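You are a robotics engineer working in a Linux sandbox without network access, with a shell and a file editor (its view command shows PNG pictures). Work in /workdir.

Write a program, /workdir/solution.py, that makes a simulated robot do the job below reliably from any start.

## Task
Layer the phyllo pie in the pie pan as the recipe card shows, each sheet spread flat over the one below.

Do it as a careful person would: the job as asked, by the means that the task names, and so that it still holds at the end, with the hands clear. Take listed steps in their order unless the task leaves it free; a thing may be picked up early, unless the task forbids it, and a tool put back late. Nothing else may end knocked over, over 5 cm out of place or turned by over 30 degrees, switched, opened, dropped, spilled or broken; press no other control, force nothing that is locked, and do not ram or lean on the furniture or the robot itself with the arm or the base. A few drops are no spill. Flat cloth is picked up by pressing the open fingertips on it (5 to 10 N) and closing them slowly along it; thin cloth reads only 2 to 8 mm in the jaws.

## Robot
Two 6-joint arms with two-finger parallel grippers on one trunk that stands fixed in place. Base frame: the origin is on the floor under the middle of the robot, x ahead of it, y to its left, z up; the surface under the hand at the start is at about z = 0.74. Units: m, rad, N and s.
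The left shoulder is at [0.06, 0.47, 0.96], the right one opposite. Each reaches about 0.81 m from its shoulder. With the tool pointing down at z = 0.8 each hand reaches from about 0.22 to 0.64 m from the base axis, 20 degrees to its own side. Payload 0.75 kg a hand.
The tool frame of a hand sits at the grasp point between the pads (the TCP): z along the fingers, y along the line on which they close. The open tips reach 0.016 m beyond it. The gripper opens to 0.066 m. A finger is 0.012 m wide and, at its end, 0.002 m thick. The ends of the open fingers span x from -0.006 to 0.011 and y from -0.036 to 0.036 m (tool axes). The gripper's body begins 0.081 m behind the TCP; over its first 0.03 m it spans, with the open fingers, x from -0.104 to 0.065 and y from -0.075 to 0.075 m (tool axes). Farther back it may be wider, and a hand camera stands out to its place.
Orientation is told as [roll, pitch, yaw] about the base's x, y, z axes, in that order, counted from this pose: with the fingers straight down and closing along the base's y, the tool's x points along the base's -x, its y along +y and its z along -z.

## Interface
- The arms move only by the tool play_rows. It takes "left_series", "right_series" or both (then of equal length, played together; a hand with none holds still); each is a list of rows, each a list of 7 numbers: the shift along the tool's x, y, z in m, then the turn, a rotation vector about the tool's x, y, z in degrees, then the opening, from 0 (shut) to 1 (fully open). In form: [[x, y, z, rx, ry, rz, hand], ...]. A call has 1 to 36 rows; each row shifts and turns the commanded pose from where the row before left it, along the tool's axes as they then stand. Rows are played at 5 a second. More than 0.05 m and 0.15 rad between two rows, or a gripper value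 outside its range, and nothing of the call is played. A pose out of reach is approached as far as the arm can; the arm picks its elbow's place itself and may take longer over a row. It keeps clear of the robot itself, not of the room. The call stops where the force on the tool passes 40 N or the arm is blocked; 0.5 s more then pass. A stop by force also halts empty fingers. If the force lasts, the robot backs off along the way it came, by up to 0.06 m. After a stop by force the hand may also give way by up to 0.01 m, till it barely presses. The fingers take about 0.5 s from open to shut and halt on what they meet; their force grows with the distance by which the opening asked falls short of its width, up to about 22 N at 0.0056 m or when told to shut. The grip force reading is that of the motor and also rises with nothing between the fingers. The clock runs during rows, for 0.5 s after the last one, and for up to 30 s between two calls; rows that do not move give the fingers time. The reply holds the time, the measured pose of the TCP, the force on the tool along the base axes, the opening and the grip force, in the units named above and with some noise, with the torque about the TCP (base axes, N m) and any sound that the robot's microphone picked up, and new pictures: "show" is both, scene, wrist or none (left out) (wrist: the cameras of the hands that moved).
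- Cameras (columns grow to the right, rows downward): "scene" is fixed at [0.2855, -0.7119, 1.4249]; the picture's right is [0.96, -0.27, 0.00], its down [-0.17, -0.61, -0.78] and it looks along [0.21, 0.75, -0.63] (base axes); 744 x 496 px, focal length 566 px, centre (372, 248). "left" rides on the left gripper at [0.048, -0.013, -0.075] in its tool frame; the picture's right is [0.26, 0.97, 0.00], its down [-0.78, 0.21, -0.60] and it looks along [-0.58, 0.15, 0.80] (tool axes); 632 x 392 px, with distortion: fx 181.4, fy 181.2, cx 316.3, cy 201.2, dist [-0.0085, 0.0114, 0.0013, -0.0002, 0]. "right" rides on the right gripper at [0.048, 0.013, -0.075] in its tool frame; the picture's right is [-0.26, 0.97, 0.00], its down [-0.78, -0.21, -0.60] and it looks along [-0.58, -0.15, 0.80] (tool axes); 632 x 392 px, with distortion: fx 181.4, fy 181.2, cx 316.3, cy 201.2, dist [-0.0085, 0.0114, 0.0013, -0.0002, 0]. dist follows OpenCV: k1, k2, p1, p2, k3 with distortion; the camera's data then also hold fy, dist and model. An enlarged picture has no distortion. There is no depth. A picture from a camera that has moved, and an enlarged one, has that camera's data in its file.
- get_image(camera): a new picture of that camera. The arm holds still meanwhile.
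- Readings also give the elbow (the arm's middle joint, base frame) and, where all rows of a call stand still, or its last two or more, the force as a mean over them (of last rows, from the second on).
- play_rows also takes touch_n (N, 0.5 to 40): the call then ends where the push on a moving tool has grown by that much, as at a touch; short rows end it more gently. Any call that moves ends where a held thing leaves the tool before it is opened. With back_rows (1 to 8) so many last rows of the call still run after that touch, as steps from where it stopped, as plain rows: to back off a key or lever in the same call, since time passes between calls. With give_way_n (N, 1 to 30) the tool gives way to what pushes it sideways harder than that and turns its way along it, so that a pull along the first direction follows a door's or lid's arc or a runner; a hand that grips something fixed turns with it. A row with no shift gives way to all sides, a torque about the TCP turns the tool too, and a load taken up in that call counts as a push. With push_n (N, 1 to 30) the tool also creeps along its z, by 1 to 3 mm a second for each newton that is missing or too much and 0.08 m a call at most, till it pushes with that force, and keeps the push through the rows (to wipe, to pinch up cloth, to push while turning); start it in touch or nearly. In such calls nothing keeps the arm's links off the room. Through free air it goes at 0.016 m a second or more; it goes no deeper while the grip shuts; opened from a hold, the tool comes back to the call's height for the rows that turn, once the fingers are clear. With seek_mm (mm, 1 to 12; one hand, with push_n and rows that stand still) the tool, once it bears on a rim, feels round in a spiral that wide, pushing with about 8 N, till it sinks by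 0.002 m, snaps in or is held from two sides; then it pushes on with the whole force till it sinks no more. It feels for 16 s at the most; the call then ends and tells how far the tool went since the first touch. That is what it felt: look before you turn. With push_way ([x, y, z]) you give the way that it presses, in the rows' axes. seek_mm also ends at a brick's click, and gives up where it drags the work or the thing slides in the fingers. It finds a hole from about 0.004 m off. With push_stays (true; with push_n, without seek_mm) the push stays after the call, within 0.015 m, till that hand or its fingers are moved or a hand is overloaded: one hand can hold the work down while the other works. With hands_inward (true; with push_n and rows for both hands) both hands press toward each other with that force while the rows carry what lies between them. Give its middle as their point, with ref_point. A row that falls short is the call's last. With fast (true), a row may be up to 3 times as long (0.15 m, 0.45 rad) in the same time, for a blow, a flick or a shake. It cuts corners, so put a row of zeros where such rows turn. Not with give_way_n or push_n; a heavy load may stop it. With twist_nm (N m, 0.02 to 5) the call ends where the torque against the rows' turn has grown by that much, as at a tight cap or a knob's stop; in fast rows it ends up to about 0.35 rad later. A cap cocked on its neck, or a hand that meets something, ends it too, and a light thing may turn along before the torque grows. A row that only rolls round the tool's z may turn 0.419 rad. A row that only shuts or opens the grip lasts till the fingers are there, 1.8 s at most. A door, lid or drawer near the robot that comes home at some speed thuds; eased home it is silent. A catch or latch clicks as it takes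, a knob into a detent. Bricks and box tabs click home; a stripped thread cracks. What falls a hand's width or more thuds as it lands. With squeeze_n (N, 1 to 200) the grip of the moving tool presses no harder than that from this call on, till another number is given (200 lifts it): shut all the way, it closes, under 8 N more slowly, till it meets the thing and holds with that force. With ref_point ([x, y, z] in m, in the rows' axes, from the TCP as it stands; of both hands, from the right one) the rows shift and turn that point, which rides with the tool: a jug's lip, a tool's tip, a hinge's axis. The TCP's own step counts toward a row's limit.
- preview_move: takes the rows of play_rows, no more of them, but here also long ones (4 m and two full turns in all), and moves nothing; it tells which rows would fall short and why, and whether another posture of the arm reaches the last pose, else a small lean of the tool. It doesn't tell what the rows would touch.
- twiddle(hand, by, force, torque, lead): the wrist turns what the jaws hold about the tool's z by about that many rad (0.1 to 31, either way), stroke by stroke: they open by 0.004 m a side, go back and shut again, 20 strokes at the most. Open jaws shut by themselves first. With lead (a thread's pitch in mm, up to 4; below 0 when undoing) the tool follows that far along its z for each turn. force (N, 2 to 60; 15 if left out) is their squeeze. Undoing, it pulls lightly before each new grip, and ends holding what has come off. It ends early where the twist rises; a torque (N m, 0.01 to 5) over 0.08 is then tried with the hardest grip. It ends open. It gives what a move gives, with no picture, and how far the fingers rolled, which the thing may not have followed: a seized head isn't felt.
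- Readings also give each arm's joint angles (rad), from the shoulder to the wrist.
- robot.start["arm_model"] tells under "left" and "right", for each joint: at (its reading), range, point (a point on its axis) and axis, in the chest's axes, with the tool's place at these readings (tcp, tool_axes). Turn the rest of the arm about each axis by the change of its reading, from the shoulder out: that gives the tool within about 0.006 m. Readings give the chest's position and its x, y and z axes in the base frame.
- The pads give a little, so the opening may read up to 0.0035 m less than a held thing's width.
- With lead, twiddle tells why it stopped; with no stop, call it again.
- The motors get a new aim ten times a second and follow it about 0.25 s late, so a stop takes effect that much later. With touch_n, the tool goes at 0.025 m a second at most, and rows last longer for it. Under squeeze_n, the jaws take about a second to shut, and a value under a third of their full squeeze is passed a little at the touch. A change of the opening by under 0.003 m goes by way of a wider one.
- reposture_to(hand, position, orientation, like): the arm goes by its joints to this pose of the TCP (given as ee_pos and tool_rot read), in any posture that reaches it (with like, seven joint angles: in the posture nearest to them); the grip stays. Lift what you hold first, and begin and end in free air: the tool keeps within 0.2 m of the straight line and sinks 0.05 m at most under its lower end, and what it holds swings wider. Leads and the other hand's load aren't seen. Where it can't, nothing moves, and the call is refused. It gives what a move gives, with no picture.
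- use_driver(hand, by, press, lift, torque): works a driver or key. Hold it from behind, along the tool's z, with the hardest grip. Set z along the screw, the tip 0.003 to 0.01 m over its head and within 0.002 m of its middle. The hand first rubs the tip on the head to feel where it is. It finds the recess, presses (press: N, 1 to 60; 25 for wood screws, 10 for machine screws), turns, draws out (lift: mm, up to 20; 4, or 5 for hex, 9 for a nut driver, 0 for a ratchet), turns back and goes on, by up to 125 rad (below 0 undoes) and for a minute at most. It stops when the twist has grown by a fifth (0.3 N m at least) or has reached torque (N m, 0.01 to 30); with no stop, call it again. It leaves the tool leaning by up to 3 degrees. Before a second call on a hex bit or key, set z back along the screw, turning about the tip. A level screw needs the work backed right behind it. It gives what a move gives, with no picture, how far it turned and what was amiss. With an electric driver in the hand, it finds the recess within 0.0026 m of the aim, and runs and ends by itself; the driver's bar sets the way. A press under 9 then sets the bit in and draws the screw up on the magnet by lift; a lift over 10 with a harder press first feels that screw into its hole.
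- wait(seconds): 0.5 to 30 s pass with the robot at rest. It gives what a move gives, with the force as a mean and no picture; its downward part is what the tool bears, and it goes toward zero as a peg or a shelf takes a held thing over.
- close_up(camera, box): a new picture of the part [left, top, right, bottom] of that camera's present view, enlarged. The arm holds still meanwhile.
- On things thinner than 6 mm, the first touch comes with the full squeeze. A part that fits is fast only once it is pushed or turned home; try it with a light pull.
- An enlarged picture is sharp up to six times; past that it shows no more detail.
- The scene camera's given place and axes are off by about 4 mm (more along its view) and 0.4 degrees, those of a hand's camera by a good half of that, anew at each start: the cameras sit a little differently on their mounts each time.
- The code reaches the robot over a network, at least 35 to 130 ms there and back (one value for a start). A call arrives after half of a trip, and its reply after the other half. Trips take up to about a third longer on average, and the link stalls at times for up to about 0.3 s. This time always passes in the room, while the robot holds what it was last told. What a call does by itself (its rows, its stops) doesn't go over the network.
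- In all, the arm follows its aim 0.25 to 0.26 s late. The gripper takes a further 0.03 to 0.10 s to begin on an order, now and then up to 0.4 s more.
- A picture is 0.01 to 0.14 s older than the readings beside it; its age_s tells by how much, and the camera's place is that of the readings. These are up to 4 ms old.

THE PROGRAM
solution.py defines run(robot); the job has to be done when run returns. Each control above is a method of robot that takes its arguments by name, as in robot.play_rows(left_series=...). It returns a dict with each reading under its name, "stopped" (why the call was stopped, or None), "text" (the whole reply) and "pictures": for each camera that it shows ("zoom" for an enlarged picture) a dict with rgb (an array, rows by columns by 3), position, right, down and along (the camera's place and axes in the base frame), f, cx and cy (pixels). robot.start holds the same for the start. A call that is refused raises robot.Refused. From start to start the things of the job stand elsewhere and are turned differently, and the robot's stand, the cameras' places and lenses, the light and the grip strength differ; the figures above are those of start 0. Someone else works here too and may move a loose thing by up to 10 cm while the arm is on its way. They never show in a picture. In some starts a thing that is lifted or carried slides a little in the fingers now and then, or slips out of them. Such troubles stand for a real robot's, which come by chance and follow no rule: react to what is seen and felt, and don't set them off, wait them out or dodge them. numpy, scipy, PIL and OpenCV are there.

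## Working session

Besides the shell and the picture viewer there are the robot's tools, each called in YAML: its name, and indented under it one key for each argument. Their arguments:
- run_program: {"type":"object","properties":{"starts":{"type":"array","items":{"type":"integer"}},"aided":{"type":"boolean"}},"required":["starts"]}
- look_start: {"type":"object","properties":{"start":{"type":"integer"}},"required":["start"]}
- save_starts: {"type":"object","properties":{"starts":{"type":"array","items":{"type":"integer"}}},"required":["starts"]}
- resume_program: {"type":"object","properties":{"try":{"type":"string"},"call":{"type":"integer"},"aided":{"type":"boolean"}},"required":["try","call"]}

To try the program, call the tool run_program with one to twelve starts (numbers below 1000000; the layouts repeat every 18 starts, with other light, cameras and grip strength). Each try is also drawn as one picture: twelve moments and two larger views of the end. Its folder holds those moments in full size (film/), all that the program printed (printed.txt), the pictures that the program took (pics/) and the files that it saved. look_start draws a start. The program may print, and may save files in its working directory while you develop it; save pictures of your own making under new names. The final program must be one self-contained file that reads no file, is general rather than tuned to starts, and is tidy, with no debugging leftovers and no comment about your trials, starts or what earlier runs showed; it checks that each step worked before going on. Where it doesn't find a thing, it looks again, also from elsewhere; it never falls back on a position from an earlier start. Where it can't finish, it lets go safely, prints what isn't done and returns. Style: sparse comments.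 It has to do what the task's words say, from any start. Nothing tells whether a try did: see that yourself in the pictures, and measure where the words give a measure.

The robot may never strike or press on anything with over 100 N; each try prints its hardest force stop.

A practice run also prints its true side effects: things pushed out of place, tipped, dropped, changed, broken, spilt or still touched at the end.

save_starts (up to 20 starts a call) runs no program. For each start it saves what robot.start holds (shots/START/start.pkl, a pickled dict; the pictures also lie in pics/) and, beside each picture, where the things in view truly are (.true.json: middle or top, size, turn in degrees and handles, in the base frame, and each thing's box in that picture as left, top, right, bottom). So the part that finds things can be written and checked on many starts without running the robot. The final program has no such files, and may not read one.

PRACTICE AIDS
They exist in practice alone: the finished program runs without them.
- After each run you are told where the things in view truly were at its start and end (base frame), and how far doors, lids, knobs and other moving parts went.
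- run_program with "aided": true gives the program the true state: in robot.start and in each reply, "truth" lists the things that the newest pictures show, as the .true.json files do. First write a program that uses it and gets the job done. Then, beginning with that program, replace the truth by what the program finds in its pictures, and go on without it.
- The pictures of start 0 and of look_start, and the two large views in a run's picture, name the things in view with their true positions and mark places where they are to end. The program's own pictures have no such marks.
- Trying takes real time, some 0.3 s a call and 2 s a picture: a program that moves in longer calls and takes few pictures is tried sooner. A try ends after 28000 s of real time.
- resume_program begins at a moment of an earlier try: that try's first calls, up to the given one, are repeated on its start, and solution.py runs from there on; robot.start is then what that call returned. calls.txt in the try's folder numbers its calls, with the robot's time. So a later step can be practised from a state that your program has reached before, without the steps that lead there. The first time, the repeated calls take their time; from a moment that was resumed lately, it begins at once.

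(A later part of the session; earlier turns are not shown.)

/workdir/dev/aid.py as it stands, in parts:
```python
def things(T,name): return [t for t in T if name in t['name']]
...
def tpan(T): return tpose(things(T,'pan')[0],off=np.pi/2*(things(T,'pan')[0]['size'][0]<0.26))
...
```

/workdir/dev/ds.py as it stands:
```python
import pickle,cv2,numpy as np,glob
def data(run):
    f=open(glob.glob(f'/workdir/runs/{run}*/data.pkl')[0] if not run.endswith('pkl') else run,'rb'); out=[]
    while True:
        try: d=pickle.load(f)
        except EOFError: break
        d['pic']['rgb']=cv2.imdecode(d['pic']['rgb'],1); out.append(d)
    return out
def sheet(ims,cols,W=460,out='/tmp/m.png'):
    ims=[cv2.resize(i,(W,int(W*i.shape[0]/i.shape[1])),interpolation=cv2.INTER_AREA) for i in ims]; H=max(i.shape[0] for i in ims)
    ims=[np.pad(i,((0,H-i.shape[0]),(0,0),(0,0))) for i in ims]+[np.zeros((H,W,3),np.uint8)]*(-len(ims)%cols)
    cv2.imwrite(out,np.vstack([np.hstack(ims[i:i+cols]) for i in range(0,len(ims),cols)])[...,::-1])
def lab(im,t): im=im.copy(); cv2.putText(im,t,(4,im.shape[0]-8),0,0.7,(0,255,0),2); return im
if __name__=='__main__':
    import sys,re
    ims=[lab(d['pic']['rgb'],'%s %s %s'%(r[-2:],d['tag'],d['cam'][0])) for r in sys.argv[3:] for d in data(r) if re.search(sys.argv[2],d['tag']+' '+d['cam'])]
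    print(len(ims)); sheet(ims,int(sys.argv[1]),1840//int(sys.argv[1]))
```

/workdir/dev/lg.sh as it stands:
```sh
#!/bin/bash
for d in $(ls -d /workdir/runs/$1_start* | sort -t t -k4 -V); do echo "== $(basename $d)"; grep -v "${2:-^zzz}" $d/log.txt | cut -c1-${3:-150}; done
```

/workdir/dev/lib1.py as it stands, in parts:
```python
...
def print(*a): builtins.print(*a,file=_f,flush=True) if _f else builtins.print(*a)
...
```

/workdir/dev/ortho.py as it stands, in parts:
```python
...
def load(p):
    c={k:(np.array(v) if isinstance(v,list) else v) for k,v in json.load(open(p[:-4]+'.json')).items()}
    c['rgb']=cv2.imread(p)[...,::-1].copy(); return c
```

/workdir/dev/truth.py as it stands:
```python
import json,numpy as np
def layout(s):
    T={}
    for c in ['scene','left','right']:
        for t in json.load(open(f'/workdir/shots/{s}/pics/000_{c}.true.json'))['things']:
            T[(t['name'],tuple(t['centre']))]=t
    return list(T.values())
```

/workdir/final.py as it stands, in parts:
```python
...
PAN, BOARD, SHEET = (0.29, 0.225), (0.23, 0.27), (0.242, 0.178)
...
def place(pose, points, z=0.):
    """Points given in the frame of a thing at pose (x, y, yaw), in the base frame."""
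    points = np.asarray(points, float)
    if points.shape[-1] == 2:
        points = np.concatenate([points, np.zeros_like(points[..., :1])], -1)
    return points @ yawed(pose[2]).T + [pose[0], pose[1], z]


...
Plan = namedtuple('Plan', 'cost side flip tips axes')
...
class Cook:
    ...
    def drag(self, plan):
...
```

run_program:
  starts: [37,38,39,58,41,42,43,44,45,47,48,49]
  aided: true

```text
start 37: the program ran to its end; ended at 282 s after 168 calls; force stops 0; side effects: none; picture: runs/024_start37/film.png
truly, at the start (base frame, m): half phyllo sheet middle [0.375, -0.255, 0.77], its own corners [[0.277, -0.142, 0.763], [0.238, -0.316, 0.763], [0.474, -0.368, 0.77], [0.513, -0.195, 0.77]], 100% lying open; half phyllo sheet middle [0.382, -0.221, 0.77], its own corners [[0.285, -0.108, 0.762], [0.245, -0.281, 0.763], [0.481, -0.334, 0.771], [0.52, -0.161, 0.77]], 100% lying open; half phyllo sheet middle [0.39, -0.187, 0.77], its own corners [[0.292, -0.074, 0.762], [0.253, -0.247, 0.764], [0.489, -0.3, 0.771], [0.528, -0.126, 0.77]], 100% lying open; butter pat middle [0.505, 0.251, 0.745], turned -68.0 degrees; butter pat middle [0.462, 0.521, 0.75], turned -144.0 degrees; feta slice middle [0.348, 0.401, 0.753], turned 136.0 degrees; feta slice middle [0.341, 0.512, 0.753], turned 45.0 degrees; pie pan middle [0.414, 0.084, 0.752], turned -95.0 degrees; filling board middle [0.377, 0.412, 0.744], turned -94.0 degrees; dough board middle [0.402, -0.225, 0.755], turned -103.0 degrees; recipe card middle [0.729, 0.039, 0.873], turned -84.0 degrees
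truly, at the end (base frame, m): half phyllo sheet middle [0.426, 0.104, 0.764], its own corners [[0.301, 0.185, 0.785], [0.421, 0.11, 0.767], [0.536, 0.012, 0.744], [0.531, 0.178, 0.744]], 85% lying open; half phyllo sheet middle [0.427, 0.1, 0.749], its own corners [[0.319, 0.199, 0.747], [0.295, 0.031, 0.745], [0.533, -0.005, 0.744], [0.559, 0.17, 0.744]], 100% lying open; half phyllo sheet middle [0.396, 0.077, 0.745], its own corners [[0.289, 0.181, 0.754], [0.266, 0.007, 0.758], [0.503, -0.029, 0.744], [0.529, 0.147, 0.744]], 100% lying open; feta slice middle [0.387, 0.105, 0.76], turned 85.0 degrees; pie pan middle [0.414, 0.084, 0.752], turned -95.0 degrees

start 38: the program ran to its end; ended at 256 s after 164 calls; force stops 0; side effects: none; picture: runs/024_start38/film.png
truly, at the start (base frame, m): half phyllo sheet middle [0.453, -0.386, 0.77], its own corners [[0.371, -0.26, 0.763], [0.309, -0.427, 0.763], [0.535, -0.512, 0.77], [0.598, -0.345, 0.77]], 100% lying open; half phyllo sheet middle [0.465, -0.353, 0.77], its own corners [[0.384, -0.228, 0.762], [0.321, -0.394, 0.763], [0.548, -0.479, 0.771], [0.61, -0.312, 0.77]], 100% lying open; half phyllo sheet middle [0.477, -0.32, 0.77], its own corners [[0.396, -0.195, 0.762], [0.333, -0.361, 0.764], [0.56, -0.446, 0.771], [0.622, -0.28, 0.77]], 100% lying open; butter pat middle [0.304, 0.285, 0.745], turned 121.0 degrees; butter pat middle [0.556, 0.135, 0.753], turned 13.0 degrees; feta slice middle [0.357, 0.146, 0.751], turned -82.0 degrees; feta slice middle [0.428, 0.342, 0.75], turned -125.0 degrees; pie pan middle [0.455, -0.034, 0.752], turned -90.0 degrees; dough board middle [0.484, -0.36, 0.755], turned -111.0 degrees; filling board middle [0.489, 0.208, 0.744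], turned -97.0 degrees; recipe card middle [0.777, -0.123, 0.873], turned -95.0 degrees
truly, at the end (base frame, m): half phyllo sheet middle [0.453, -0.384, 0.77], its own corners [[0.372, -0.258, 0.762], [0.309, -0.425, 0.763], [0.536, -0.51, 0.77], [0.598, -0.343, 0.77]], 100% lying open; half phyllo sheet middle [0.466, -0.018, 0.749], its own corners [[0.342, 0.065, 0.744], [0.349, -0.111, 0.745], [0.589, -0.102, 0.744], [0.583, 0.072, 0.744]], 100% lying open; half phyllo sheet middle [0.458, -0.038, 0.745], its own corners [[0.345, 0.059, 0.744], [0.329, -0.115, 0.745], [0.571, -0.137, 0.744], [0.587, 0.04, 0.744]], 100% lying open; feta slice middle [0.503, -0.026, 0.76], turned 14.0 degrees; feta slice middle [0.405, -0.038, 0.76], turned 177.0 degrees; pie pan middle [0.455, -0.034, 0.752], turned -90.0 degrees; filling board middle [0.489, 0.208, 0.744], turned -97.0 degrees; dough board middle [0.484, -0.36, 0.755], turned -111.0 degrees
Stopped: cannot get hold of the sheet. Not done: sheet.

start 39: the program ran to its end; ended at 230 s after 147 calls; force stops 0; side effects: none; picture: runs/024_start39/film.png
truly, at the start (base frame, m): half phyllo sheet middle [0.517, -0.382, 0.77], its own corners [[0.376, -0.333, 0.763], [0.429, -0.503, 0.763], [0.66, -0.431, 0.77], [0.607, -0.261, 0.77]], 100% lying open; half phyllo sheet middle [0.507, -0.349, 0.77], its own corners [[0.366, -0.299, 0.762], [0.418, -0.469, 0.763], [0.649, -0.398, 0.771], [0.597, -0.228, 0.77]], 100% lying open; half phyllo sheet middle [0.497, -0.315, 0.77], its own corners [[0.356, -0.266, 0.762], [0.408, -0.436, 0.764], [0.639, -0.364, 0.771], [0.586, -0.194, 0.77]], 100% lying open; butter pat middle [0.624, 0.325, 0.753], turned 116.0 degrees; butter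 pat middle [0.519, 0.259, 0.753], turned 132.0 degrees; feta slice middle [0.625, 0.245, 0.753], turned 126.0 degrees; feta slice middle [0.362, 0.304, 0.745], turned -155.0 degrees; pie pan middle [0.516, -0.031, 0.752], turned -88.0 degrees; dough board middle [0.526, -0.343, 0.755], turned -73.0 degrees; filling board middle [0.553, 0.24, 0.744], turned -85.0 degrees
truly, at the end (base frame, m): half phyllo sheet middle [0.517, -0.382, 0.77], its own corners [[0.376, -0.333, 0.763], [0.428, -0.503, 0.764], [0.66, -0.431, 0.77], [0.607, -0.261, 0.77]], 100% lying open; half phyllo sheet middle [0.507, -0.348, 0.77], its own corners [[0.366, -0.299, 0.763], [0.418, -0.469, 0.764], [0.65, -0.398, 0.771], [0.597, -0.228, 0.77]], 100% lying open; half phyllo sheet middle [0.53, -0.023, 0.745], its own corners [[0.403, 0.054, 0.759], [0.415, -0.12, 0.744], [0.658, -0.102, 0.744], [0.643, 0.076, 0.745]], 100% lying open; butter pat middle [0.624, 0.325, 0.753], turned 116.0 degrees; butter pat middle [0.457, -0.038, 0.749], turned 90.0 degrees; feta slice middle [0.625, 0.245, 0.753], turned 126.0 degrees; feta slice middle [0.362, 0.304, 0.745], turned -155.0 degrees; pie pan middle [0.516, -0.031, 0.752], turned -88.0 degrees; filling board middle [0.553, 0.24, 0.744], turned -85.0 degrees; sesame tin middle [0.895, 0.34, 0.804], turned -80.0 degrees; olive oil bottle middle [0.885, 0.45, 0.885], turned -77.0 degrees
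Stopped: cannot bring the butter into the pan. Not done: butter, sheet, feta, sheet.

start 58: the program ran to its end; ended at 297 s after 180 calls; force stops 0; side effects: none; picture: runs/024_start58/film.png
truly, at the start (base frame, m): half phyllo sheet middle [0.448, -0.257, 0.77], its own corners [[0.317, -0.183, 0.763], [0.34, -0.36, 0.763], [0.58, -0.33, 0.77], [0.557, -0.153, 0.77]], 100% lying open; half phyllo sheet middle [0.443, -0.222, 0.77], its own corners [[0.313, -0.149, 0.762], [0.335, -0.325, 0.763], [0.575, -0.295, 0.771], [0.553, -0.118, 0.77]], 100% lying open; half phyllo sheet middle [0.439, -0.187, 0.77], its own corners [[0.309, -0.114, 0.762], [0.331, -0.291, 0.764], [0.571, -0.26, 0.771], [0.548, -0.084, 0.77]], 100% lying open; butter pat middle [0.503, 0.251, 0.753], turned 78.0 degrees; butter pat middle [0.529, 0.297, 0.753], turned 130.0 degrees; feta slice middle [0.575, 0.424, 0.753], turned 29.0 degrees; feta slice middle [0.314, 0.314, 0.745], turned 118.0 degrees; pie pan middle [0.451, 0.083, 0.752], turned -92.0 degrees; filling board middle [0.486, 0.369, 0.744], turned -123.0 degrees; dough board middle [0.463, -0.219, 0.755], turned -83.0 degrees; recipe card middle [0.781, 0.095, 0.873], turned -92.0 degrees
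truly, at the end (base frame, m): half phyllo sheet middle [0.418, 0.073, 0.763], its own corners [[0.315, 0.176, 0.784], [0.288, 0.003, 0.773], [0.525, -0.027, 0.755], [0.55, 0.139, 0.753]], 100% lying open; half phyllo sheet middle [0.421, 0.067, 0.753], its own corners [[0.31, 0.157, 0.779], [0.299, -0.017, 0.767], [0.539, -0.024, 0.751], [0.541, 0.151, 0.744]], 100% lying open; half phyllo sheet middle [0.419, 0.07, 0.749], its own corners [[0.32, 0.179, 0.755], [0.287, 0.006, 0.773], [0.522, -0.029, 0.762], [0.554, 0.134, 0.744]], 100% lying open; pie pan middle [0.451, 0.083, 0.752], turned -92.0 degrees

start 41: the program ran to its end; ended at 170 s after 101 calls; force stops 0; side effects: none; picture: runs/024_start41/film.png
truly, at the start (base frame, m): half phyllo sheet middle [0.387, -0.363, 0.77], its own corners [[0.263, -0.279, 0.763], [0.27, -0.457, 0.763], [0.512, -0.447, 0.77], [0.504, -0.269, 0.77]], 100% lying open; half phyllo sheet middle [0.385, -0.328, 0.77], its own corners [[0.262, -0.244, 0.762], [0.269, -0.422, 0.763], [0.51, -0.412, 0.771], [0.503, -0.234, 0.77]], 100% lying open; half phyllo sheet middle [0.384, -0.293, 0.77], its own corners [[0.26, -0.209, 0.762], [0.267, -0.387, 0.764], [0.509, -0.377, 0.771], [0.501, -0.199, 0.77]], 100% lying open; butter pat middle [0.285, 0.137, 0.745], turned -105.0 degrees; butter pat middle [0.582, 0.34, 0.753], turned -33.0 degrees; feta slice middle [0.321, 0.291, 0.745], turned -64.0 degrees; feta slice middle [0.578, 0.145, 0.753], turned -166.0 degrees; pie pan middle [0.472, -0.051, 0.752], turned -90.0 degrees; dough board middle [0.405, -0.327, 0.755], turned -88.0 degrees; filling board middle [0.511, 0.243, 0.744], turned -91.0 degrees
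truly, at the end (base frame, m): half phyllo sheet middle [0.383, -0.363, 0.769], its own corners [[0.263, -0.279, 0.752], [0.271, -0.457, 0.753], [0.508, -0.447, 0.77], [0.5, -0.269, 0.77]], 100% lying open; half phyllo sheet middle [0.381, -0.327, 0.769], its own corners [[0.262, -0.243, 0.753], [0.268, -0.42, 0.753], [0.505, -0.412, 0.771], [0.499, -0.234, 0.77]], 100% lying open; half phyllo sheet middle [0.462, -0.06, 0.745], its own corners [[0.356, 0.04, 0.762], [0.331, -0.133, 0.752], [0.57, -0.16, 0.757], [0.593, 0.013, 0.744]], 100% lying open; butter pat middle [0.414, -0.048, 0.749], turned -85.0 degrees; butter pat middle [0.582, 0.34, 0.753], turned -33.0 degrees; feta slice middle [0.321, 0.291, 0.745], turned -64.0 degrees; feta slice middle [0.578, 0.145, 0.753], turned -166.0 degrees; pie pan middle [0.472, -0.051, 0.752], turned -90.0 degrees; filling board middle [0.511, 0.243, 0.744], turned -91.0 degrees; sesame tin middle [0.845, 0.34, 0.804], turned -80.0 degrees; olive oil bottle middle [0.835, 0.45, 0.885], turned -77.0 degrees; recipe card middle [0.783, -0.019, 0.873], turned -85.0 degrees
Stopped: cannot bring the butter into the pan. Not done: butter, sheet, feta, sheet.

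start 42: the program ran to its end; ended at 262 s after 168 calls; force stops 0; side effects: none; picture: runs/024_start42/film.png
truly, at the start (base frame, m): half phyllo sheet middle [0.429, -0.298, 0.77], its own corners [[0.354, -0.169, 0.763], [0.284, -0.333, 0.763], [0.506, -0.428, 0.77], [0.576, -0.264, 0.77]], 100% lying open; half phyllo sheet middle [0.443, -0.266, 0.77], its own corners [[0.368, -0.137, 0.762], [0.297, -0.301, 0.763], [0.52, -0.396, 0.771], [0.59, -0.232, 0.77]], 100% lying open; half phyllo sheet middle [0.457, -0.234, 0.77], its own corners [[0.381, -0.105, 0.762], [0.311, -0.268, 0.764], [0.533, -0.364, 0.771], [0.603, -0.2, 0.77]], 100% lying open; butter pat middle [0.442, 0.459, 0.745], turned -168.0 degrees; butter pat middle [0.336, 0.234, 0.745], turned -144.0 degrees; feta slice middle [0.513, 0.338, 0.753], turned 178.0 degrees; feta slice middle [0.306, 0.332, 0.745], turned -75.0 degrees; pie pan middle [0.418, 0.052, 0.752], turned -89.0 degrees; filling board middle [0.511, 0.304, 0.744], turned -94.0 degrees; dough board middle [0.461, -0.274, 0.755], turned -113.0 degrees
truly, at the end (base frame, m): half phyllo sheet middle [0.419, 0.057, 0.757], its own corners [[0.285, 0.121, 0.756], [0.316, -0.049, 0.747], [0.55, -0.009, 0.745], [0.523, 0.16, 0.75]], 100% lying open; half phyllo sheet middle [0.398, 0.054, 0.749], its own corners [[0.276, 0.14, 0.755], [0.28, -0.037, 0.75], [0.521, -0.032, 0.744], [0.518, 0.144, 0.745]], 100% lying open; half phyllo sheet middle [0.415, 0.053, 0.744], its own corners [[0.281, 0.119, 0.751], [0.311, -0.056, 0.744], [0.55, -0.014, 0.744], [0.519, 0.161, 0.749]], 100% lying open; pie pan middle [0.418, 0.052, 0.752], turned -89.0 degrees

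start 43: the program ran to its end; ended at 203 s after 142 calls; force stops 0; side effects: none; picture: runs/024_start43/film.png
truly, at the start (base frame, m): half phyllo sheet middle [0.467, -0.316, 0.77], its own corners [[0.326, -0.266, 0.763], [0.378, -0.436, 0.763], [0.609, -0.366, 0.77], [0.558, -0.196, 0.77]], 100% lying open; half phyllo sheet middle [0.457, -0.283, 0.77], its own corners [[0.317, -0.232, 0.762], [0.367, -0.403, 0.763], [0.599, -0.333, 0.771], [0.548, -0.163, 0.77]], 100% lying open; half phyllo sheet middle [0.447, -0.249, 0.77], its own corners [[0.306, -0.199, 0.762], [0.357, -0.369, 0.764], [0.589, -0.299, 0.771], [0.538, -0.129, 0.77]], 100% lying open; butter pat middle [0.365, 0.248, 0.745], turned 52.0 degrees; butter pat middle [0.49, 0.256, 0.753], turned -131.0 degrees; feta slice middle [0.443, 0.485, 0.745], turned 97.0 degrees; feta slice middle [0.648, 0.344, 0.75], turned -1.0 degrees; pie pan middle [0.434, 0.039, 0.752], turned -84.0 degrees; filling board middle [0.524, 0.347, 0.744], turned -82.0 degrees; dough board middle [0.476, -0.277, 0.755], turned -73.0 degrees
truly, at the end (base frame, m): half phyllo sheet middle [0.467, -0.316, 0.77], its own corners [[0.327, -0.264, 0.763], [0.377, -0.435, 0.763], [0.609, -0.367, 0.77], [0.559, -0.196, 0.77]], 100% lying open; half phyllo sheet middle [0.445, 0.075, 0.755], its own corners [[0.307, 0.113, 0.784], [0.363, -0.049, 0.747], [0.581, 0.033, 0.767], [0.527, 0.197, 0.757]], 100% lying open; half phyllo sheet middle [0.438, 0.041, 0.746], its own corners [[0.317, 0.106, 0.772], [0.331, -0.063, 0.755], [0.571, -0.03, 0.744], [0.545, 0.146, 0.744]], 100% lying open; feta slice middle [0.443, 0.485, 0.745], turned 97.0 degrees; feta slice middle [0.649, 0.344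, 0.75], turned 0.0 degrees; pie pan middle [0.434, 0.039, 0.752], turned -84.0 degrees
Stopped: cannot see the pan. Not done: sheet, feta, sheet.

start 44: the program ran to its end; ended at 100 s after 73 calls; force stops 0; side effects: none; picture: runs/024_start44/film.png
truly, at the start (base frame, m): half phyllo sheet middle [0.523, -0.358, 0.77], its own corners [[0.407, -0.262, 0.763], [0.397, -0.44, 0.763], [0.639, -0.454, 0.77], [0.649, -0.276, 0.77]], 100% lying open; half phyllo sheet middle [0.525, -0.323, 0.77], its own corners [[0.41, -0.227, 0.762], [0.399, -0.405, 0.763], [0.641, -0.419, 0.771], [0.651, -0.241, 0.77]], 100% lying open; half phyllo sheet middle [0.526, -0.288, 0.77], its own corners [[0.412, -0.192, 0.762], [0.401, -0.37, 0.764], [0.643, -0.384, 0.771], [0.653, -0.206, 0.77]], 100% lying open; butter pat middle [0.358, 0.191, 0.75], turned -44.0 degrees; butter pat middle [0.405, 0.131, 0.753], turned -3.0 degrees; feta slice middle [0.404, 0.354, 0.75], turned 81.0 degrees; feta slice middle [0.526, 0.308, 0.753], turned -128.0 degrees; pie pan middle [0.506, -0.039, 0.752], turned -92.0 degrees; dough board middle [0.545, -0.324, 0.755], turned -93.0 degrees; filling board middle [0.469, 0.235, 0.744], turned -81.0 degrees
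truly, at the end (base frame, m): half phyllo sheet middle [0.523, -0.357, 0.77], its own corners [[0.408, -0.26, 0.764], [0.397, -0.438, 0.763], [0.638, -0.454, 0.77], [0.65, -0.276, 0.77]], 100% lying open; half phyllo sheet middle [0.526, -0.318, 0.77], its own corners [[0.41, -0.223, 0.764], [0.4, -0.401, 0.765], [0.642, -0.414, 0.771], [0.652, -0.236, 0.77]], 100% lying open; half phyllo sheet middle [0.511, -0.024, 0.746], its own corners [[0.387, 0.06, 0.744], [0.393, -0.117, 0.744], [0.636, -0.107, 0.744], [0.627, 0.067, 0.766]], 100% lying open; butter pat middle [0.357, 0.186, 0.749], turned -54.0 degrees; butter pat middle [0.457, -0.032, 0.749], turned -18.0 degrees; feta slice middle [0.404, 0.354, 0.75], turned 81.0 degrees; feta slice middle [0.525, 0.304, 0.753], turned -126.0 degrees; pie pan middle [0.506, -0.039, 0.752], turned -92.0 degrees
Stopped: cannot see the butter. Not done: butter, sheet, feta, sheet.

start 45: the program ran to its end; ended at 436 s after 316 calls; force stops 0; side effects: none; picture: runs/024_start45/film.png
truly, at the start (base frame, m): half phyllo sheet middle [0.419, -0.274, 0.77], its own corners [[0.321, -0.162, 0.763], [0.283, -0.336, 0.763], [0.519, -0.387, 0.77], [0.557, -0.213, 0.77]], 100% lying open; half phyllo sheet middle [0.427, -0.24, 0.77], its own corners [[0.328, -0.128, 0.762], [0.29, -0.302, 0.763], [0.527, -0.353, 0.771], [0.564, -0.179, 0.77]], 100% lying open; half phyllo sheet middle [0.434, -0.206, 0.77], its own corners [[0.336, -0.094, 0.762], [0.298, -0.267, 0.764], [0.534, -0.319, 0.771], [0.572, -0.145, 0.77]], 100% lying open; butter pat middle [0.422, 0.287, 0.753], turned 123.0 degrees; butter pat middle [0.341, 0.454, 0.749], turned 131.0 degrees; feta slice middle [0.561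, 0.405, 0.75], turned 12.0 degrees; feta slice middle [0.541, 0.29, 0.753], turned 178.0 degrees; pie pan middle [0.492, 0.047, 0.752], turned -89.0 degrees; dough board middle [0.446, -0.244, 0.755], turned -102.0 degrees; filling board middle [0.45, 0.359, 0.744], turned -75.0 degrees
truly, at the end (base frame, m): half phyllo sheet middle [0.419, -0.274, 0.77], its own corners [[0.321, -0.161, 0.761], [0.282, -0.335, 0.762], [0.518, -0.387, 0.77], [0.557, -0.213, 0.77]], 100% lying open; half phyllo sheet middle [0.512, 0.05, 0.751], its own corners [[0.4, 0.146, 0.764], [0.386, -0.022, 0.774], [0.623, -0.051, 0.744], [0.633, 0.117, 0.764]], 99% lying open; half phyllo sheet middle [0.472, 0.041, 0.746], its own corners [[0.357, 0.133, 0.759], [0.355, -0.032, 0.745], [0.59, -0.053, 0.744], [0.596, 0.125, 0.744]], 100% lying open; butter pat middle [0.432, -0.037, 0.749], turned 153.0 degrees; butter pat middle [0.436, 0.032, 0.749], turned 73.0 degrees; feta slice middle [0.583, 0.049, 0.75], turned 13.0 degrees; feta slice middle [0.485, 0.05, 0.751], turned -175.0 degrees; pie pan middle [0.492, 0.047, 0.752], turned -89.0 degrees; filling board middle [0.45, 0.357, 0.744], turned -75.0 degrees; recipe card middle [0.759, -0.056, 0.873], turned -90.0 degrees; dough board middle [0.446, -0.244, 0.755], turned -102.0 degrees
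Stopped: cannot get hold of the sheet. Not done: sheet.

start 47: the program ran to its end; ended at 253 s after 202 calls; force stops 0; side effects: none; picture: runs/024_start47/film.png
truly, at the start (base frame, m): half phyllo sheet middle [0.527, -0.33, 0.77], its own corners [[0.388, -0.275, 0.763], [0.433, -0.447, 0.763], [0.667, -0.385, 0.77], [0.622, -0.213, 0.77]], 100% lying open; half phyllo sheet middle [0.518, -0.297, 0.77], its own corners [[0.379, -0.241, 0.762], [0.424, -0.413, 0.763], [0.658, -0.352, 0.771], [0.613, -0.179, 0.77]], 100% lying open; half phyllo sheet middle [0.509, -0.263, 0.77], its own corners [[0.37, -0.207, 0.762], [0.415, -0.379, 0.764], [0.649, -0.318, 0.771], [0.604, -0.146, 0.77]], 100% lying open; butter pat middle [0.554, 0.422, 0.745], turned 11.0 degrees; butter pat middle [0.571, 0.327, 0.753], turned 43.0 degrees; feta slice middle [0.344, 0.305, 0.745], turned -21.0 degrees; feta slice middle [0.44, 0.23, 0.753], turned 20.0 degrees; pie pan middle [0.472, 0.032, 0.752], turned -88.0 degrees; filling board middle [0.5, 0.27, 0.744], turned -90.0 degrees; dough board middle [0.538, -0.291, 0.755], turned -75.0 degrees
truly, at the end (base frame, m): half phyllo sheet middle [0.527, -0.33, 0.77], its own corners [[0.388, -0.275, 0.763], [0.433, -0.447, 0.763], [0.667, -0.385, 0.77], [0.622, -0.213, 0.77]], 100% lying open; half phyllo sheet middle [0.518, -0.296, 0.77], its own corners [[0.379, -0.24, 0.763], [0.424, -0.413, 0.764], [0.658, -0.351, 0.771], [0.613, -0.179, 0.77]], 100% lying open; half phyllo sheet middle [0.494, 0.061, 0.749], its own corners [[0.35, 0.095, 0.756], [0.413, -0.065, 0.745], [0.621, 0.022, 0.779], [0.573, 0.185, 0.764]], 100% lying open; butter pat middle [0.423, 0.025, 0.749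], turned 1.0 degrees; butter pat middle [0.52, 0.03, 0.749], turned 2.0 degrees; feta slice middle [0.344, 0.305, 0.745], turned -21.0 degrees; feta slice middle [0.44, 0.23, 0.753], turned 20.0 degrees; pie pan middle [0.472, 0.032, 0.752], turned -88.0 degrees; filling board middle [0.5, 0.27, 0.744], turned -90.0 degrees; dough board middle [0.538, -0.291, 0.755], turned -75.0 degrees
Stopped: cannot get hold of the sheet. Not done: sheet, feta, sheet.

start 48: the program ran to its end; ended at 305 s after 180 calls; force stops 0; side effects: none; picture: runs/024_start48/film.png
truly, at the start (base frame, m): half phyllo sheet middle [0.41, -0.205, 0.77], its own corners [[0.315, -0.09, 0.763], [0.271, -0.262, 0.763], [0.505, -0.321, 0.77], [0.549, -0.149, 0.77]], 100% lying open; half phyllo sheet middle [0.418, -0.171, 0.77], its own corners [[0.324, -0.056, 0.762], [0.28, -0.228, 0.763], [0.514, -0.287, 0.771], [0.558, -0.115, 0.77]], 100% lying open; half phyllo sheet middle [0.427, -0.137, 0.77], its own corners [[0.332, -0.022, 0.762], [0.288, -0.194, 0.764], [0.523, -0.254, 0.771], [0.566, -0.081, 0.77]], 100% lying open; butter pat middle [0.361, 0.54, 0.753], turned -16.0 degrees; butter pat middle [0.265, 0.289, 0.745], turned -98.0 degrees; feta slice middle [0.438, 0.557, 0.753], turned 153.0 degrees; feta slice middle [0.423, 0.345, 0.751], turned -144.0 degrees; pie pan middle [0.4, 0.123, 0.752], turned 90.0 degrees; dough board middle [0.438, -0.176, 0.755], turned -104.0 degrees; filling board middle [0.398, 0.458, 0.744], turned -76.0 degrees; recipe card middle [0.726, 0.161, 0.873], turned -84.0 degrees
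truly, at the end (base frame, m): half phyllo sheet middle [0.356, 0.086, 0.762], its own corners [[0.285, 0.216, 0.752], [0.21, 0.059, 0.754], [0.426, -0.038, 0.74], [0.502, 0.114, 0.76]], 100% lying open; half phyllo sheet middle [0.388, 0.115, 0.749], its own corners [[0.277, 0.214, 0.754], [0.261, 0.038, 0.749], [0.5, 0.016, 0.75], [0.516, 0.191, 0.746]], 100% lying open; half phyllo sheet middle [0.384, 0.115, 0.745], its own corners [[0.266, 0.204, 0.757], [0.262, 0.027, 0.744], [0.505, 0.024, 0.744], [0.506, 0.202, 0.747]], 100% lying open; feta slice middle [0.447, 0.123, 0.76], turned -179.0 degrees; pie pan middle [0.4, 0.123, 0.752], turned 90.0 degrees

start 49: the program ran to its end; ended at 281 s after 168 calls; force stops 0; side effects: none; picture: runs/024_start49/film.png
truly, at the start (base frame, m): half phyllo sheet middle [0.479, -0.186, 0.77], its own corners [[0.339, -0.133, 0.763], [0.387, -0.304, 0.763], [0.62, -0.239, 0.77], [0.572, -0.067, 0.77]], 100% lying open; half phyllo sheet middle [0.47, -0.152, 0.77], its own corners [[0.33, -0.099, 0.762], [0.378, -0.27, 0.763], [0.611, -0.205, 0.771], [0.562, -0.033, 0.77]], 100% lying open; half phyllo sheet middle [0.46, -0.118, 0.77], its own corners [[0.32, -0.065, 0.762], [0.368, -0.237, 0.764], [0.601, -0.171, 0.771], [0.553, 0.0, 0.77]], 100% lying open; butter pat middle [0.391, 0.333, 0.753], turned -59.0 degrees; butter pat middle [0.378, 0.539, 0.749], turned 2.0 degrees; feta slice middle [0.311, 0.43, 0.753], turned 143.0 degrees; feta slice middle [0.435, 0.435, 0.753], turned -124.0 degrees; pie pan middle [0.45, 0.163, 0.752], turned -94.0 degrees; dough board middle [0.489, -0.147, 0.755], turned -74.0 degrees; filling board middle [0.372, 0.422, 0.744], turned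 -91.0 degrees
truly, at the end (base frame, m): half phyllo sheet middle [0.426, 0.143, 0.763], its own corners [[0.338, 0.263, 0.76], [0.285, 0.096, 0.77], [0.514, 0.023, 0.769], [0.564, 0.191, 0.746]], 100% lying open; half phyllo sheet middle [0.45, 0.167, 0.75], its own corners [[0.326, 0.247, 0.753], [0.336, 0.071, 0.745], [0.574, 0.088, 0.759], [0.564, 0.262, 0.751]], 100% lying open; half phyllo sheet middle [0.461, 0.148, 0.746], its own corners [[0.361, 0.248, 0.762], [0.327, 0.08, 0.744], [0.565, 0.045, 0.765], [0.594, 0.216, 0.75]], 100% lying open; pie pan middle [0.45, 0.163, 0.752], turned -94.0 degrees
```

```bash
cd /workdir && bash dev/lg.sh 024 'PUT.*out 0.\(0[6-9]\|[1-9]\)\|^room\|^end\|^butter.* c\|^feta.* c' 130
```

```text
== 024_start37
sheet l+1 c 39 s-40,58 g-50,51 e-60,40 w 1.7
   widths 1.7 1.7 1.7 1.7 1.7 1.7 1.7
  => LAID open 1.00 short -4 mid -17,-9 yaw -4 z [13 17  6  0] t 54
sheet l+1 c 13 s-70,45 g-70,45 e-60,35 w 1.4
   widths 1.4 1.4 1.3 1.3 1.3 1.3 1.3
  => LAID open 1.00 short -4 mid -7,-5 yaw -6 z [8 9 1 0] t 167
sheet l+1 c 13 s-70,40 g-70,40 e-60,35 w 1.1
   widths 1.1 1.0 1.0 1.0 1.0 1.0 1.0
  => LAID open 0.85 short -168 mid 30,40 yaw -12 z [41 23  0  0] t 282
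== 024_start38
sheet r+1 c  8 s0,40 g-10,35 e10,40 w 1.6
   widths 1.6 1.6 1.6 1.6 1.6 1.6 1.6
  => LAID open 1.00 short -2 mid 3,-4 yaw -5 z [0 0 0 0] t 48
sheet r+1 c  6 s-10,35 g-10,35 e20,35 w 1.6
   widths 1.6 1.4 1.4 1.4 1.4 1.4 1.4
  => LAID open 1.00 short -7 mid 8,14 yaw 2 z [0 1 0 0] t 156
   look p BAD sup 0.35 err 3,4,-2 pan 3,4,-2 tw [ 0.8 -0.5 -0.3] sh [ 2 -3 -2]
sheet MISSED
   look p BAD sup 0.45 err 5,4,-2 pan 5,4,-2 tw [ 0.8 -0.5 -0.2] sh [ 2 -3 -2]
sheet MISSED
   look p BAD sup 0.46 err 3,4,-2 pan 3,4,-2 tw [ 0.8 -0.5 -0.3] sh [ 2 -3 -2]
sheet MISSED
   look p BAD sup 0.31 err 3,3,-1 pan 3,3,-1 tw [ 0.7  0.1 -0.2] sh [ 2 -1 -1]
sheet MISSED
   look p BAD sup 0.38 err 3,4,-2 pan 3,4,-2 tw [ 0.8 -0.5 -0.2] sh [ 2 -3 -2]
sheet MISSED
Stopped: cannot get hold of the sheet. Not done: sheet.
== 024_start39
sheet r+1 c 13 s-10,35 g-10,35 e-20,40 w 1.7
   widths 1.7 1.7 1.7 1.7 1.7 1.7 1.7 1.7
  => LAID open 1.00 short -1 mid 14,8 yaw 3 z [10  0  0  1] t 53
   look b BAD sup 0.44 err 9,-2,-6 pan 0,-2,-1 tw [-1.5 -0.5 -1.2] sh [1 3 1]
butter 0 MISSED w 65.9
  => PUT [-59  -5   5] tilt 0 out 0.04
   look b BAD sup 0.36 err 23,7,-3 pan 4,1,-0 tw [-0.6 -1.9 -0.5] sh [0 2 3]
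butter 0 MISSED w 65.9
  OUTLOOK 1
   look b BAD sup 0.40 err 24,6,2 pan 10,-4,-1 tw [-1.7 -3.8 -2. ] sh [1 2 2]
butter 0 MISSED w 65.8
  OUTLOOK 3
  => PUT [-59  -5   5] tilt 0 out 0.05
   look b BAD sup 0.38 err -5,1,5 pan 64,4,0 tw [ 0.5 -5.4  0. ] sh [3 3 0]
butter 0 MISSED w 66.2
  OUTLOOK 1
  => PUT [-59  -5   5] tilt 0 out 0.02
   look b BAD sup 0.43 err 13,-3,-4 pan 6,-4,-1 tw [ 0.4 -2.5 -1.2] sh [1 2 1]
butter 0 MISSED w 65.8
  => PUT [-59  -5   5] tilt 0 out 0.03
   look b BAD sup 0.44 err 14,2,-0 pan 4,-1,-1 tw [ 0.6 -2.1 -0.5] sh [1 2 3]
butter 0 MISSED w 66.2
Stopped: cannot bring the butter into the pan. Not done: butter, sheet, feta, sheet.
== 024_start41
sheet r+1 c 66 s-90,58 g-60,65 e-20,40 w 1.4
   widths 1.4 1.4 1.4 1.4 1.4 1.4 1.4 1.4
  => LAID open 1.00 short -8 mid -10,-9 yaw -6 z [22 10 13  0] t 53
   look b OK sup 0.51 err 0,0,-7 pan -5,-5,-2 tw [ 2.6 -1.2  1.1] sh [ 4 -1  1]
   look b BAD sup 0.44 err 11,8,-9 pan 7,-10,-3 tw [ 2.8 -0.3  0.7] sh [ 0  0 -3]
butter 0 MISSED w 65.5
  => PUT [-58   3   5] tilt 0 out 0.03
   look b BAD sup 0.18 err 34,-13,3 pan 10,-11,-3 tw [ 2.2 -1.   1.2] sh [-1  0  0]
butter 0 MISSED w 65.9
  => PUT [-58   3   5] tilt 0 out 0.02
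   look b BAD sup 0.22 err 33,-12,4 pan 9,-11,-3 tw [ 2.3 -1.1  1.1] sh [-1  0  0]
butter 0 MISSED w 65.8
  => PUT [-58   3   5] tilt 0 out 0.02
   look b BAD sup 0.18 err 35,-12,2 pan 10,-11,-3 tw [ 2.2 -0.9  1.2] sh [-1  0  0]
butter 0 MISSED w 65.9
  => PUT [-58   3   5] tilt 0 out 0.02
   look b BAD sup 0.29 err 11,8,-8 pan 7,-8,-3 tw [ 2.7 -0.3  0.7] sh [ 0 -1 -2]
butter 0 MISSED w 65.9
  => PUT [-58   3   5] tilt 0 out 0.03
   look b BAD sup 0.31 err 10,10,-9 pan 7,-8,-3 tw [ 2.7 -0.3  0.9] sh [ 0 -1 -2]
butter 0 MISSED w 66.0
Stopped: cannot bring the butter into the pan. Not done: butter, sheet, feta, sheet.
== 024_start42
sheet r+1 c 12 s10,40 g10,30 e40,45 w 1.3
   MSG 31 06drag  right hand out of reach, approached as far as the arm can: row 5 (row 5: the arm would meet the robot's body; sh
   widths 1.3 1.3 1.3 1.2 1.2 1.2 1.2
  => LAID open 1.00 short 0 mid -3,2 yaw 9 z [7 0 0 6] t 45
sheet l-1 c 10 s-20,45 g-20,45 e-10,51 w 1.4
   MSG 97 21drag  left hand out of reach, approached as far as the arm can: row 5 (row 5: the arm would meet the robot's body; sho
   widths 1.4 1.4 1.4 1.4 1.4 1.4 1.4
  => LAID open 1.00 short -3 mid -19,2 yaw 0 z [9 1 0 1] t 153
sheet r+1 c 12 s0,35 g10,30 e50,40 w 1.1
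   MSG 163 36drag  right hand out of reach, approached as far as the arm can: row 6 (row 6: the arm would meet the robot's body; s
   widths 1.1 1.1 1.1 1.1 1.1 1.1 1.1
  => LAID open 1.00 short -6 mid 1,4 yaw 9 z [12  3  1  6] t 262
== 024_start43
sheet r+1 c 20 s-60,45 g-30,40 e-10,45 w 1.7
   MSG 31 06drag  right hand out of reach, approached as far as the arm can: row 5 (row 5: the arm would meet the robot's body; sh
   widths 1.7 1.7 1.7 1.2 1.2 1.2 1.2
  => LAID open 1.00 short -12 mid 7,9 yaw 5 z [34  1  0 11] t 50
  OUTLOOK 3
sheet r+1 c 19 s-60,40 g-30,40 e-10,45 w 0.9
   MSG 119 21drag  right hand out of reach, approached as far as the arm can: row 4 (row 4: the arm would meet the robot's body; s
   widths 0.9 0.8 0.8 0.8 0.8 0.8 0.8 0.8
Stopped: cannot see the pan. Not done: sheet, feta, sheet.
== 024_start44
sheet r+1 c  8 s-10,35 g-10,35 e0,40 w 1.8
   widths 1.8 1.8 1.8 1.8 1.8 1.8 1.8
  => LAID open 1.00 short -5 mid 3,13 yaw 8 z [20  0  0 22] t 49
Stopped: cannot see the butter. Not done: butter, sheet, feta, sheet.
== 024_start45
sheet l-1 c 13 s-20,51 g-10,40 e0,40 w 1.1
   widths 1.1 1.1 1.1 1.1 1.1 1.1 1.1
  => LAID open 1.00 short -4 mid -10,3 yaw -2 z [16  0  0  4] t 49
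   look b BAD sup 0.02 err -65,-67,-6 pan 6,9,1 tw [1.7 0.  1. ] sh [0 2 0]
butter 11 MISSED w 66.1
  => PUT [-66 241   9] tilt 0 out 0.02
  OUTLOOK 2
sheet l-1 c 36 s-30,51 g-10,45 e10,35 w 1.5
   widths 1.5 1.5 1.5 1.5 1.5 1.5 1.5 1.5
  OUTLOOK 2
  => LAID open 0.99 short -23 mid 23,-3 yaw -8 z [23 22  0 10] t 205
  OUTLOOK 3
  OUTLOOK 3
  OUTLOOK 2
   look p BAD sup 0.48 err 54,6,1 pan 54,6,1 tw [-0.  -2.1  1.2] sh [1 2 0]
sheet MISSED
  OUTLOOK 2
   look p BAD sup 0.47 err 51,6,1 pan 51,6,1 tw [-0.1 -2.1  1.2] sh [1 2 0]
sheet MISSED
  OUTLOOK 2
   look p BAD sup 0.49 err 54,6,1 pan 54,6,1 tw [ 0.1 -2.2  1.1] sh [1 2 0]
sheet MISSED
  OUTLOOK 2
   look p BAD sup 0.48 err 54,6,1 pan 54,6,1 tw [ 0.  -2.2  1.2] sh [1 2 0]
sheet MISSED
  OUTLOOK 2
   look p BAD sup 0.48 err 54,6,1 pan 54,6,1 tw [ 0.1 -2.2  1.1] sh [1 2 0]
sheet MISSED
Stopped: cannot get hold of the sheet. Not done: sheet.
== 024_start47
sheet r+1 c 11 s-10,35 g-10,35 e0,40 w 1.5
   widths 1.5 1.5 1.5 1.5 1.5 1.5 1.5
  OUTLOOK 2
  => LAID open 0.99 short -16 mid 14,40 yaw 21 z [15  0 31  4] t 59
  OUTLOOK 3
  OUTLOOK 2
   look p BAD sup 0.30 err 4,5,-1 pan 4,5,-1 tw [-1.2  3.2  2.9] sh [ 2 -3 -2]
sheet MISSED
  OUTLOOK 2
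   look p BAD sup 0.24 err 4,7,-1 pan 4,7,-1 tw [-0.1  2.9  3. ] sh [ 2 -3 -2]
sheet MISSED
  OUTLOOK 2
   look p BAD sup 0.30 err 5,6,-1 pan 5,6,-1 tw [-0.3  3.   2.9] sh [ 3 -3 -2]
sheet MISSED
  OUTLOOK 2
   look p BAD sup 0.27 err 4,5,-1 pan 4,5,-1 tw [-1.2  3.4  3.1] sh [ 2 -3 -2]
sheet MISSED
  OUTLOOK 2
   look p BAD sup 0.24 err 6,7,-1 pan 6,7,-1 tw [-0.1  2.9  3. ] sh [ 2 -3 -2]
sheet MISSED
Stopped: cannot get hold of the sheet. Not done: sheet, feta, sheet.
== 024_start48
sheet l-1 c 20 s10,51 g0,45 e0,65 w 1.3
   MSG 31 06drag  left hand out of reach, approached as far as the arm can: row 5 (row 5: the arm would meet the robot's body; sho
   widths 1.3 1.3 1.3 1.3 1.2 1.2 1.2
  => LAID open 1.00 short -2 mid -14,-4 yaw -2 z [13  3  0  4] t 48
sheet l+1 c 14 s-30,58 g-40,51 e-50,35 w 1.2
   widths 1.2 1.2 1.1 1.1 1.1 1.1 1.1
  => LAID open 1.00 short -4 mid -11,-9 yaw -6 z [10  5  6  1] t 167
   look f BAD sup 0.11 err -35,59,6 pan 0,4,-0 tw [-1.6  1.  -0.1] sh [ 2  2 -1]
feta 7 MISSED w 65.9
  => PUT [ 56 166   1] tilt 0 out 0.01
sheet l+1 c 11 s-30,51 g-40,45 e-50,35 w 1.6
   widths 1.6 1.6 1.6 1.6 1.6 1.6 1.6
  => LAID open 1.00 short -9 mid -44,-35 yaw -25 z [ 8 10 -4 16] t 304
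== 024_start49
sheet l-1 c 14 s-20,58 g-10,40 e-20,40 w 1.4
   MSG 31 06drag  left hand out of reach, approached as far as the arm can: row 6 (row 6: the arm would meet the robot's body; sho
   widths 1.4 1.4 1.4 1.4 1.4 1.4 1.4
  => LAID open 1.00 short -10 mid 12,-19 yaw -8 z [17  1 24 12] t 51
   look b OK sup 0.53 err -1,4,3 pan -1,1,0 tw [0.1 2.  0.7] sh [0 1 0]
sheet l-1 c 12 s-30,51 g-30,40 e-40,45 w 1.4
   widths 1.4 1.4 1.4 1.4 1.4 1.4 1.4
  => LAID open 1.00 short -9 mid -1,3 yaw 7 z [7 1 4 5] t 164
sheet l+1 c 12 s-70,45 g-70,45 e-90,35 w 0.8
   widths 0.8 1.2 0.6 0.6 0.6 0.6 0.6
  => LAID open 1.00 short -4 mid -23,-21 yaw -14 z [16 26 25  2] t 280
== 024_start58
sheet l+1 c 13 s-50,51 g-40,51 e-70,40 w 1.4
   widths 1.4 1.4 1.4 1.4 1.4 1.4 1.4
  => LAID open 1.00 short -8 mid -31,-13 yaw -8 z [ 8 31 26  0] t 52
   look p OK sup 0.54 err -1,5,0 pan -1,5,0 tw [-2.3 -1.3  1.3] sh [ 0  2 -3]
sheet l+1 c 12 s-60,45 g-40,45 e-70,35 w 1.5
   widths 1.5 1.5 1.5 1.5 1.5 1.5 1.5
  => LAID open 1.00 short -9 mid -33,-14 yaw 0 z [39 26 15  0] t 168
   look p BAD sup 0.37 err -8,8,1 pan -8,8,1 tw [-2.4 -1.6  2.5] sh [ 2  2 -3]
sheet MISSED
   look p BAD sup 0.47 err -8,9,1 pan -8,9,1 tw [-1.8 -2.   2. ] sh [ 3  1 -5]
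sheet MISSED
   look p OK sup 0.51 err -9,9,1 pan -9,9,1 tw [-2.  -2.2  1.8] sh [ 3  1 -4]
sheet l+1 c 24 s-60,40 g-60,40 e-80,35 w 1.5
   widths 1.5 1.3 1.3 1.3 1.3 1.3 1.3
  => LAID open 1.00 short -10 mid -31,-11 yaw -6 z [40 29 11  9] t 297
```

```bash
cd /workdir && cat > dev/dr.py <<'E'
exec(open('/workdir/dev/off.py').read())
import pickle,glob
def drags(pat):
    out=[]
    for f in sorted(glob.glob('/workdir/runs/%s*/drag.pkl'%pat)):
        fh=open(f,'rb'); n=int(f.split('start')[1].split('/')[0]); i=0
        while True:
            try: d=pickle.load(fh)
            except EOFError: break
            d['n'],d['i'],d['plan']=n,i,Plan(*d['plan']); i+=1; out.append(d)
    return out
def draw(d,k=620):
    im=np.full((int(0.62*k),int(0.85*k),3),255,np.uint8)
    px=lambda P:np.int32(np.stack([(0.33-np.asarray(P)[...,1])*k,(0.78-np.asarray(P)[...,0])*k],-1))
    rect=lambda pose,s:place(pose,np.array(s)/2*[(1,1),(1,-1),(-1,-1),(-1,1)])
    pan=tpan(d['T']) if things(d['T'],'pan') else d['pan']
    cv2.polylines(im,[px(rect(pan,PAN)),px(rect(d['board'],BOARD))],True,(150,150,150),2)
    cv2.polylines(im,[px(np.array(d['plan'].tips))],False,(255,0,0),1)
    R=[r for r in d['rec'] if r.get('K') is not None]
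    for j,r in enumerate(R):
        c=(0,0,0) if j==len(R)-1 else [(0,160,0),(0,0,255),(200,0,200)][j%3]
        cv2.polylines(im,[px(r['K'])],True,c,1+(j==len(R)-1),cv2.LINE_AA); cv2.circle(im,tuple(px(r['tip']).tolist()),3,c,-1); cv2.circle(im,tuple(px(r['K'][2]).tolist()),3,c,1)
    return lab(im,'%d/%d %s%+d'%(d['n'],d['i'],d['plan'].side[0],d['plan'].flip))
if __name__=='__main__':
    D=drags(sys.argv[1]); print(len(D))
    if len(sys.argv)>2: D=[d for d in D if '%d/%d'%(d['n'],d['i']) in sys.argv[2:]]
    mont([draw(d) for d in D],4,460)
E
python dev/dr.py 024 37/0 37/2 38/0 43/1 47/0 48/0 48/2 49/0 49/2 58/0 58/1 44/0
```

```text
25
```

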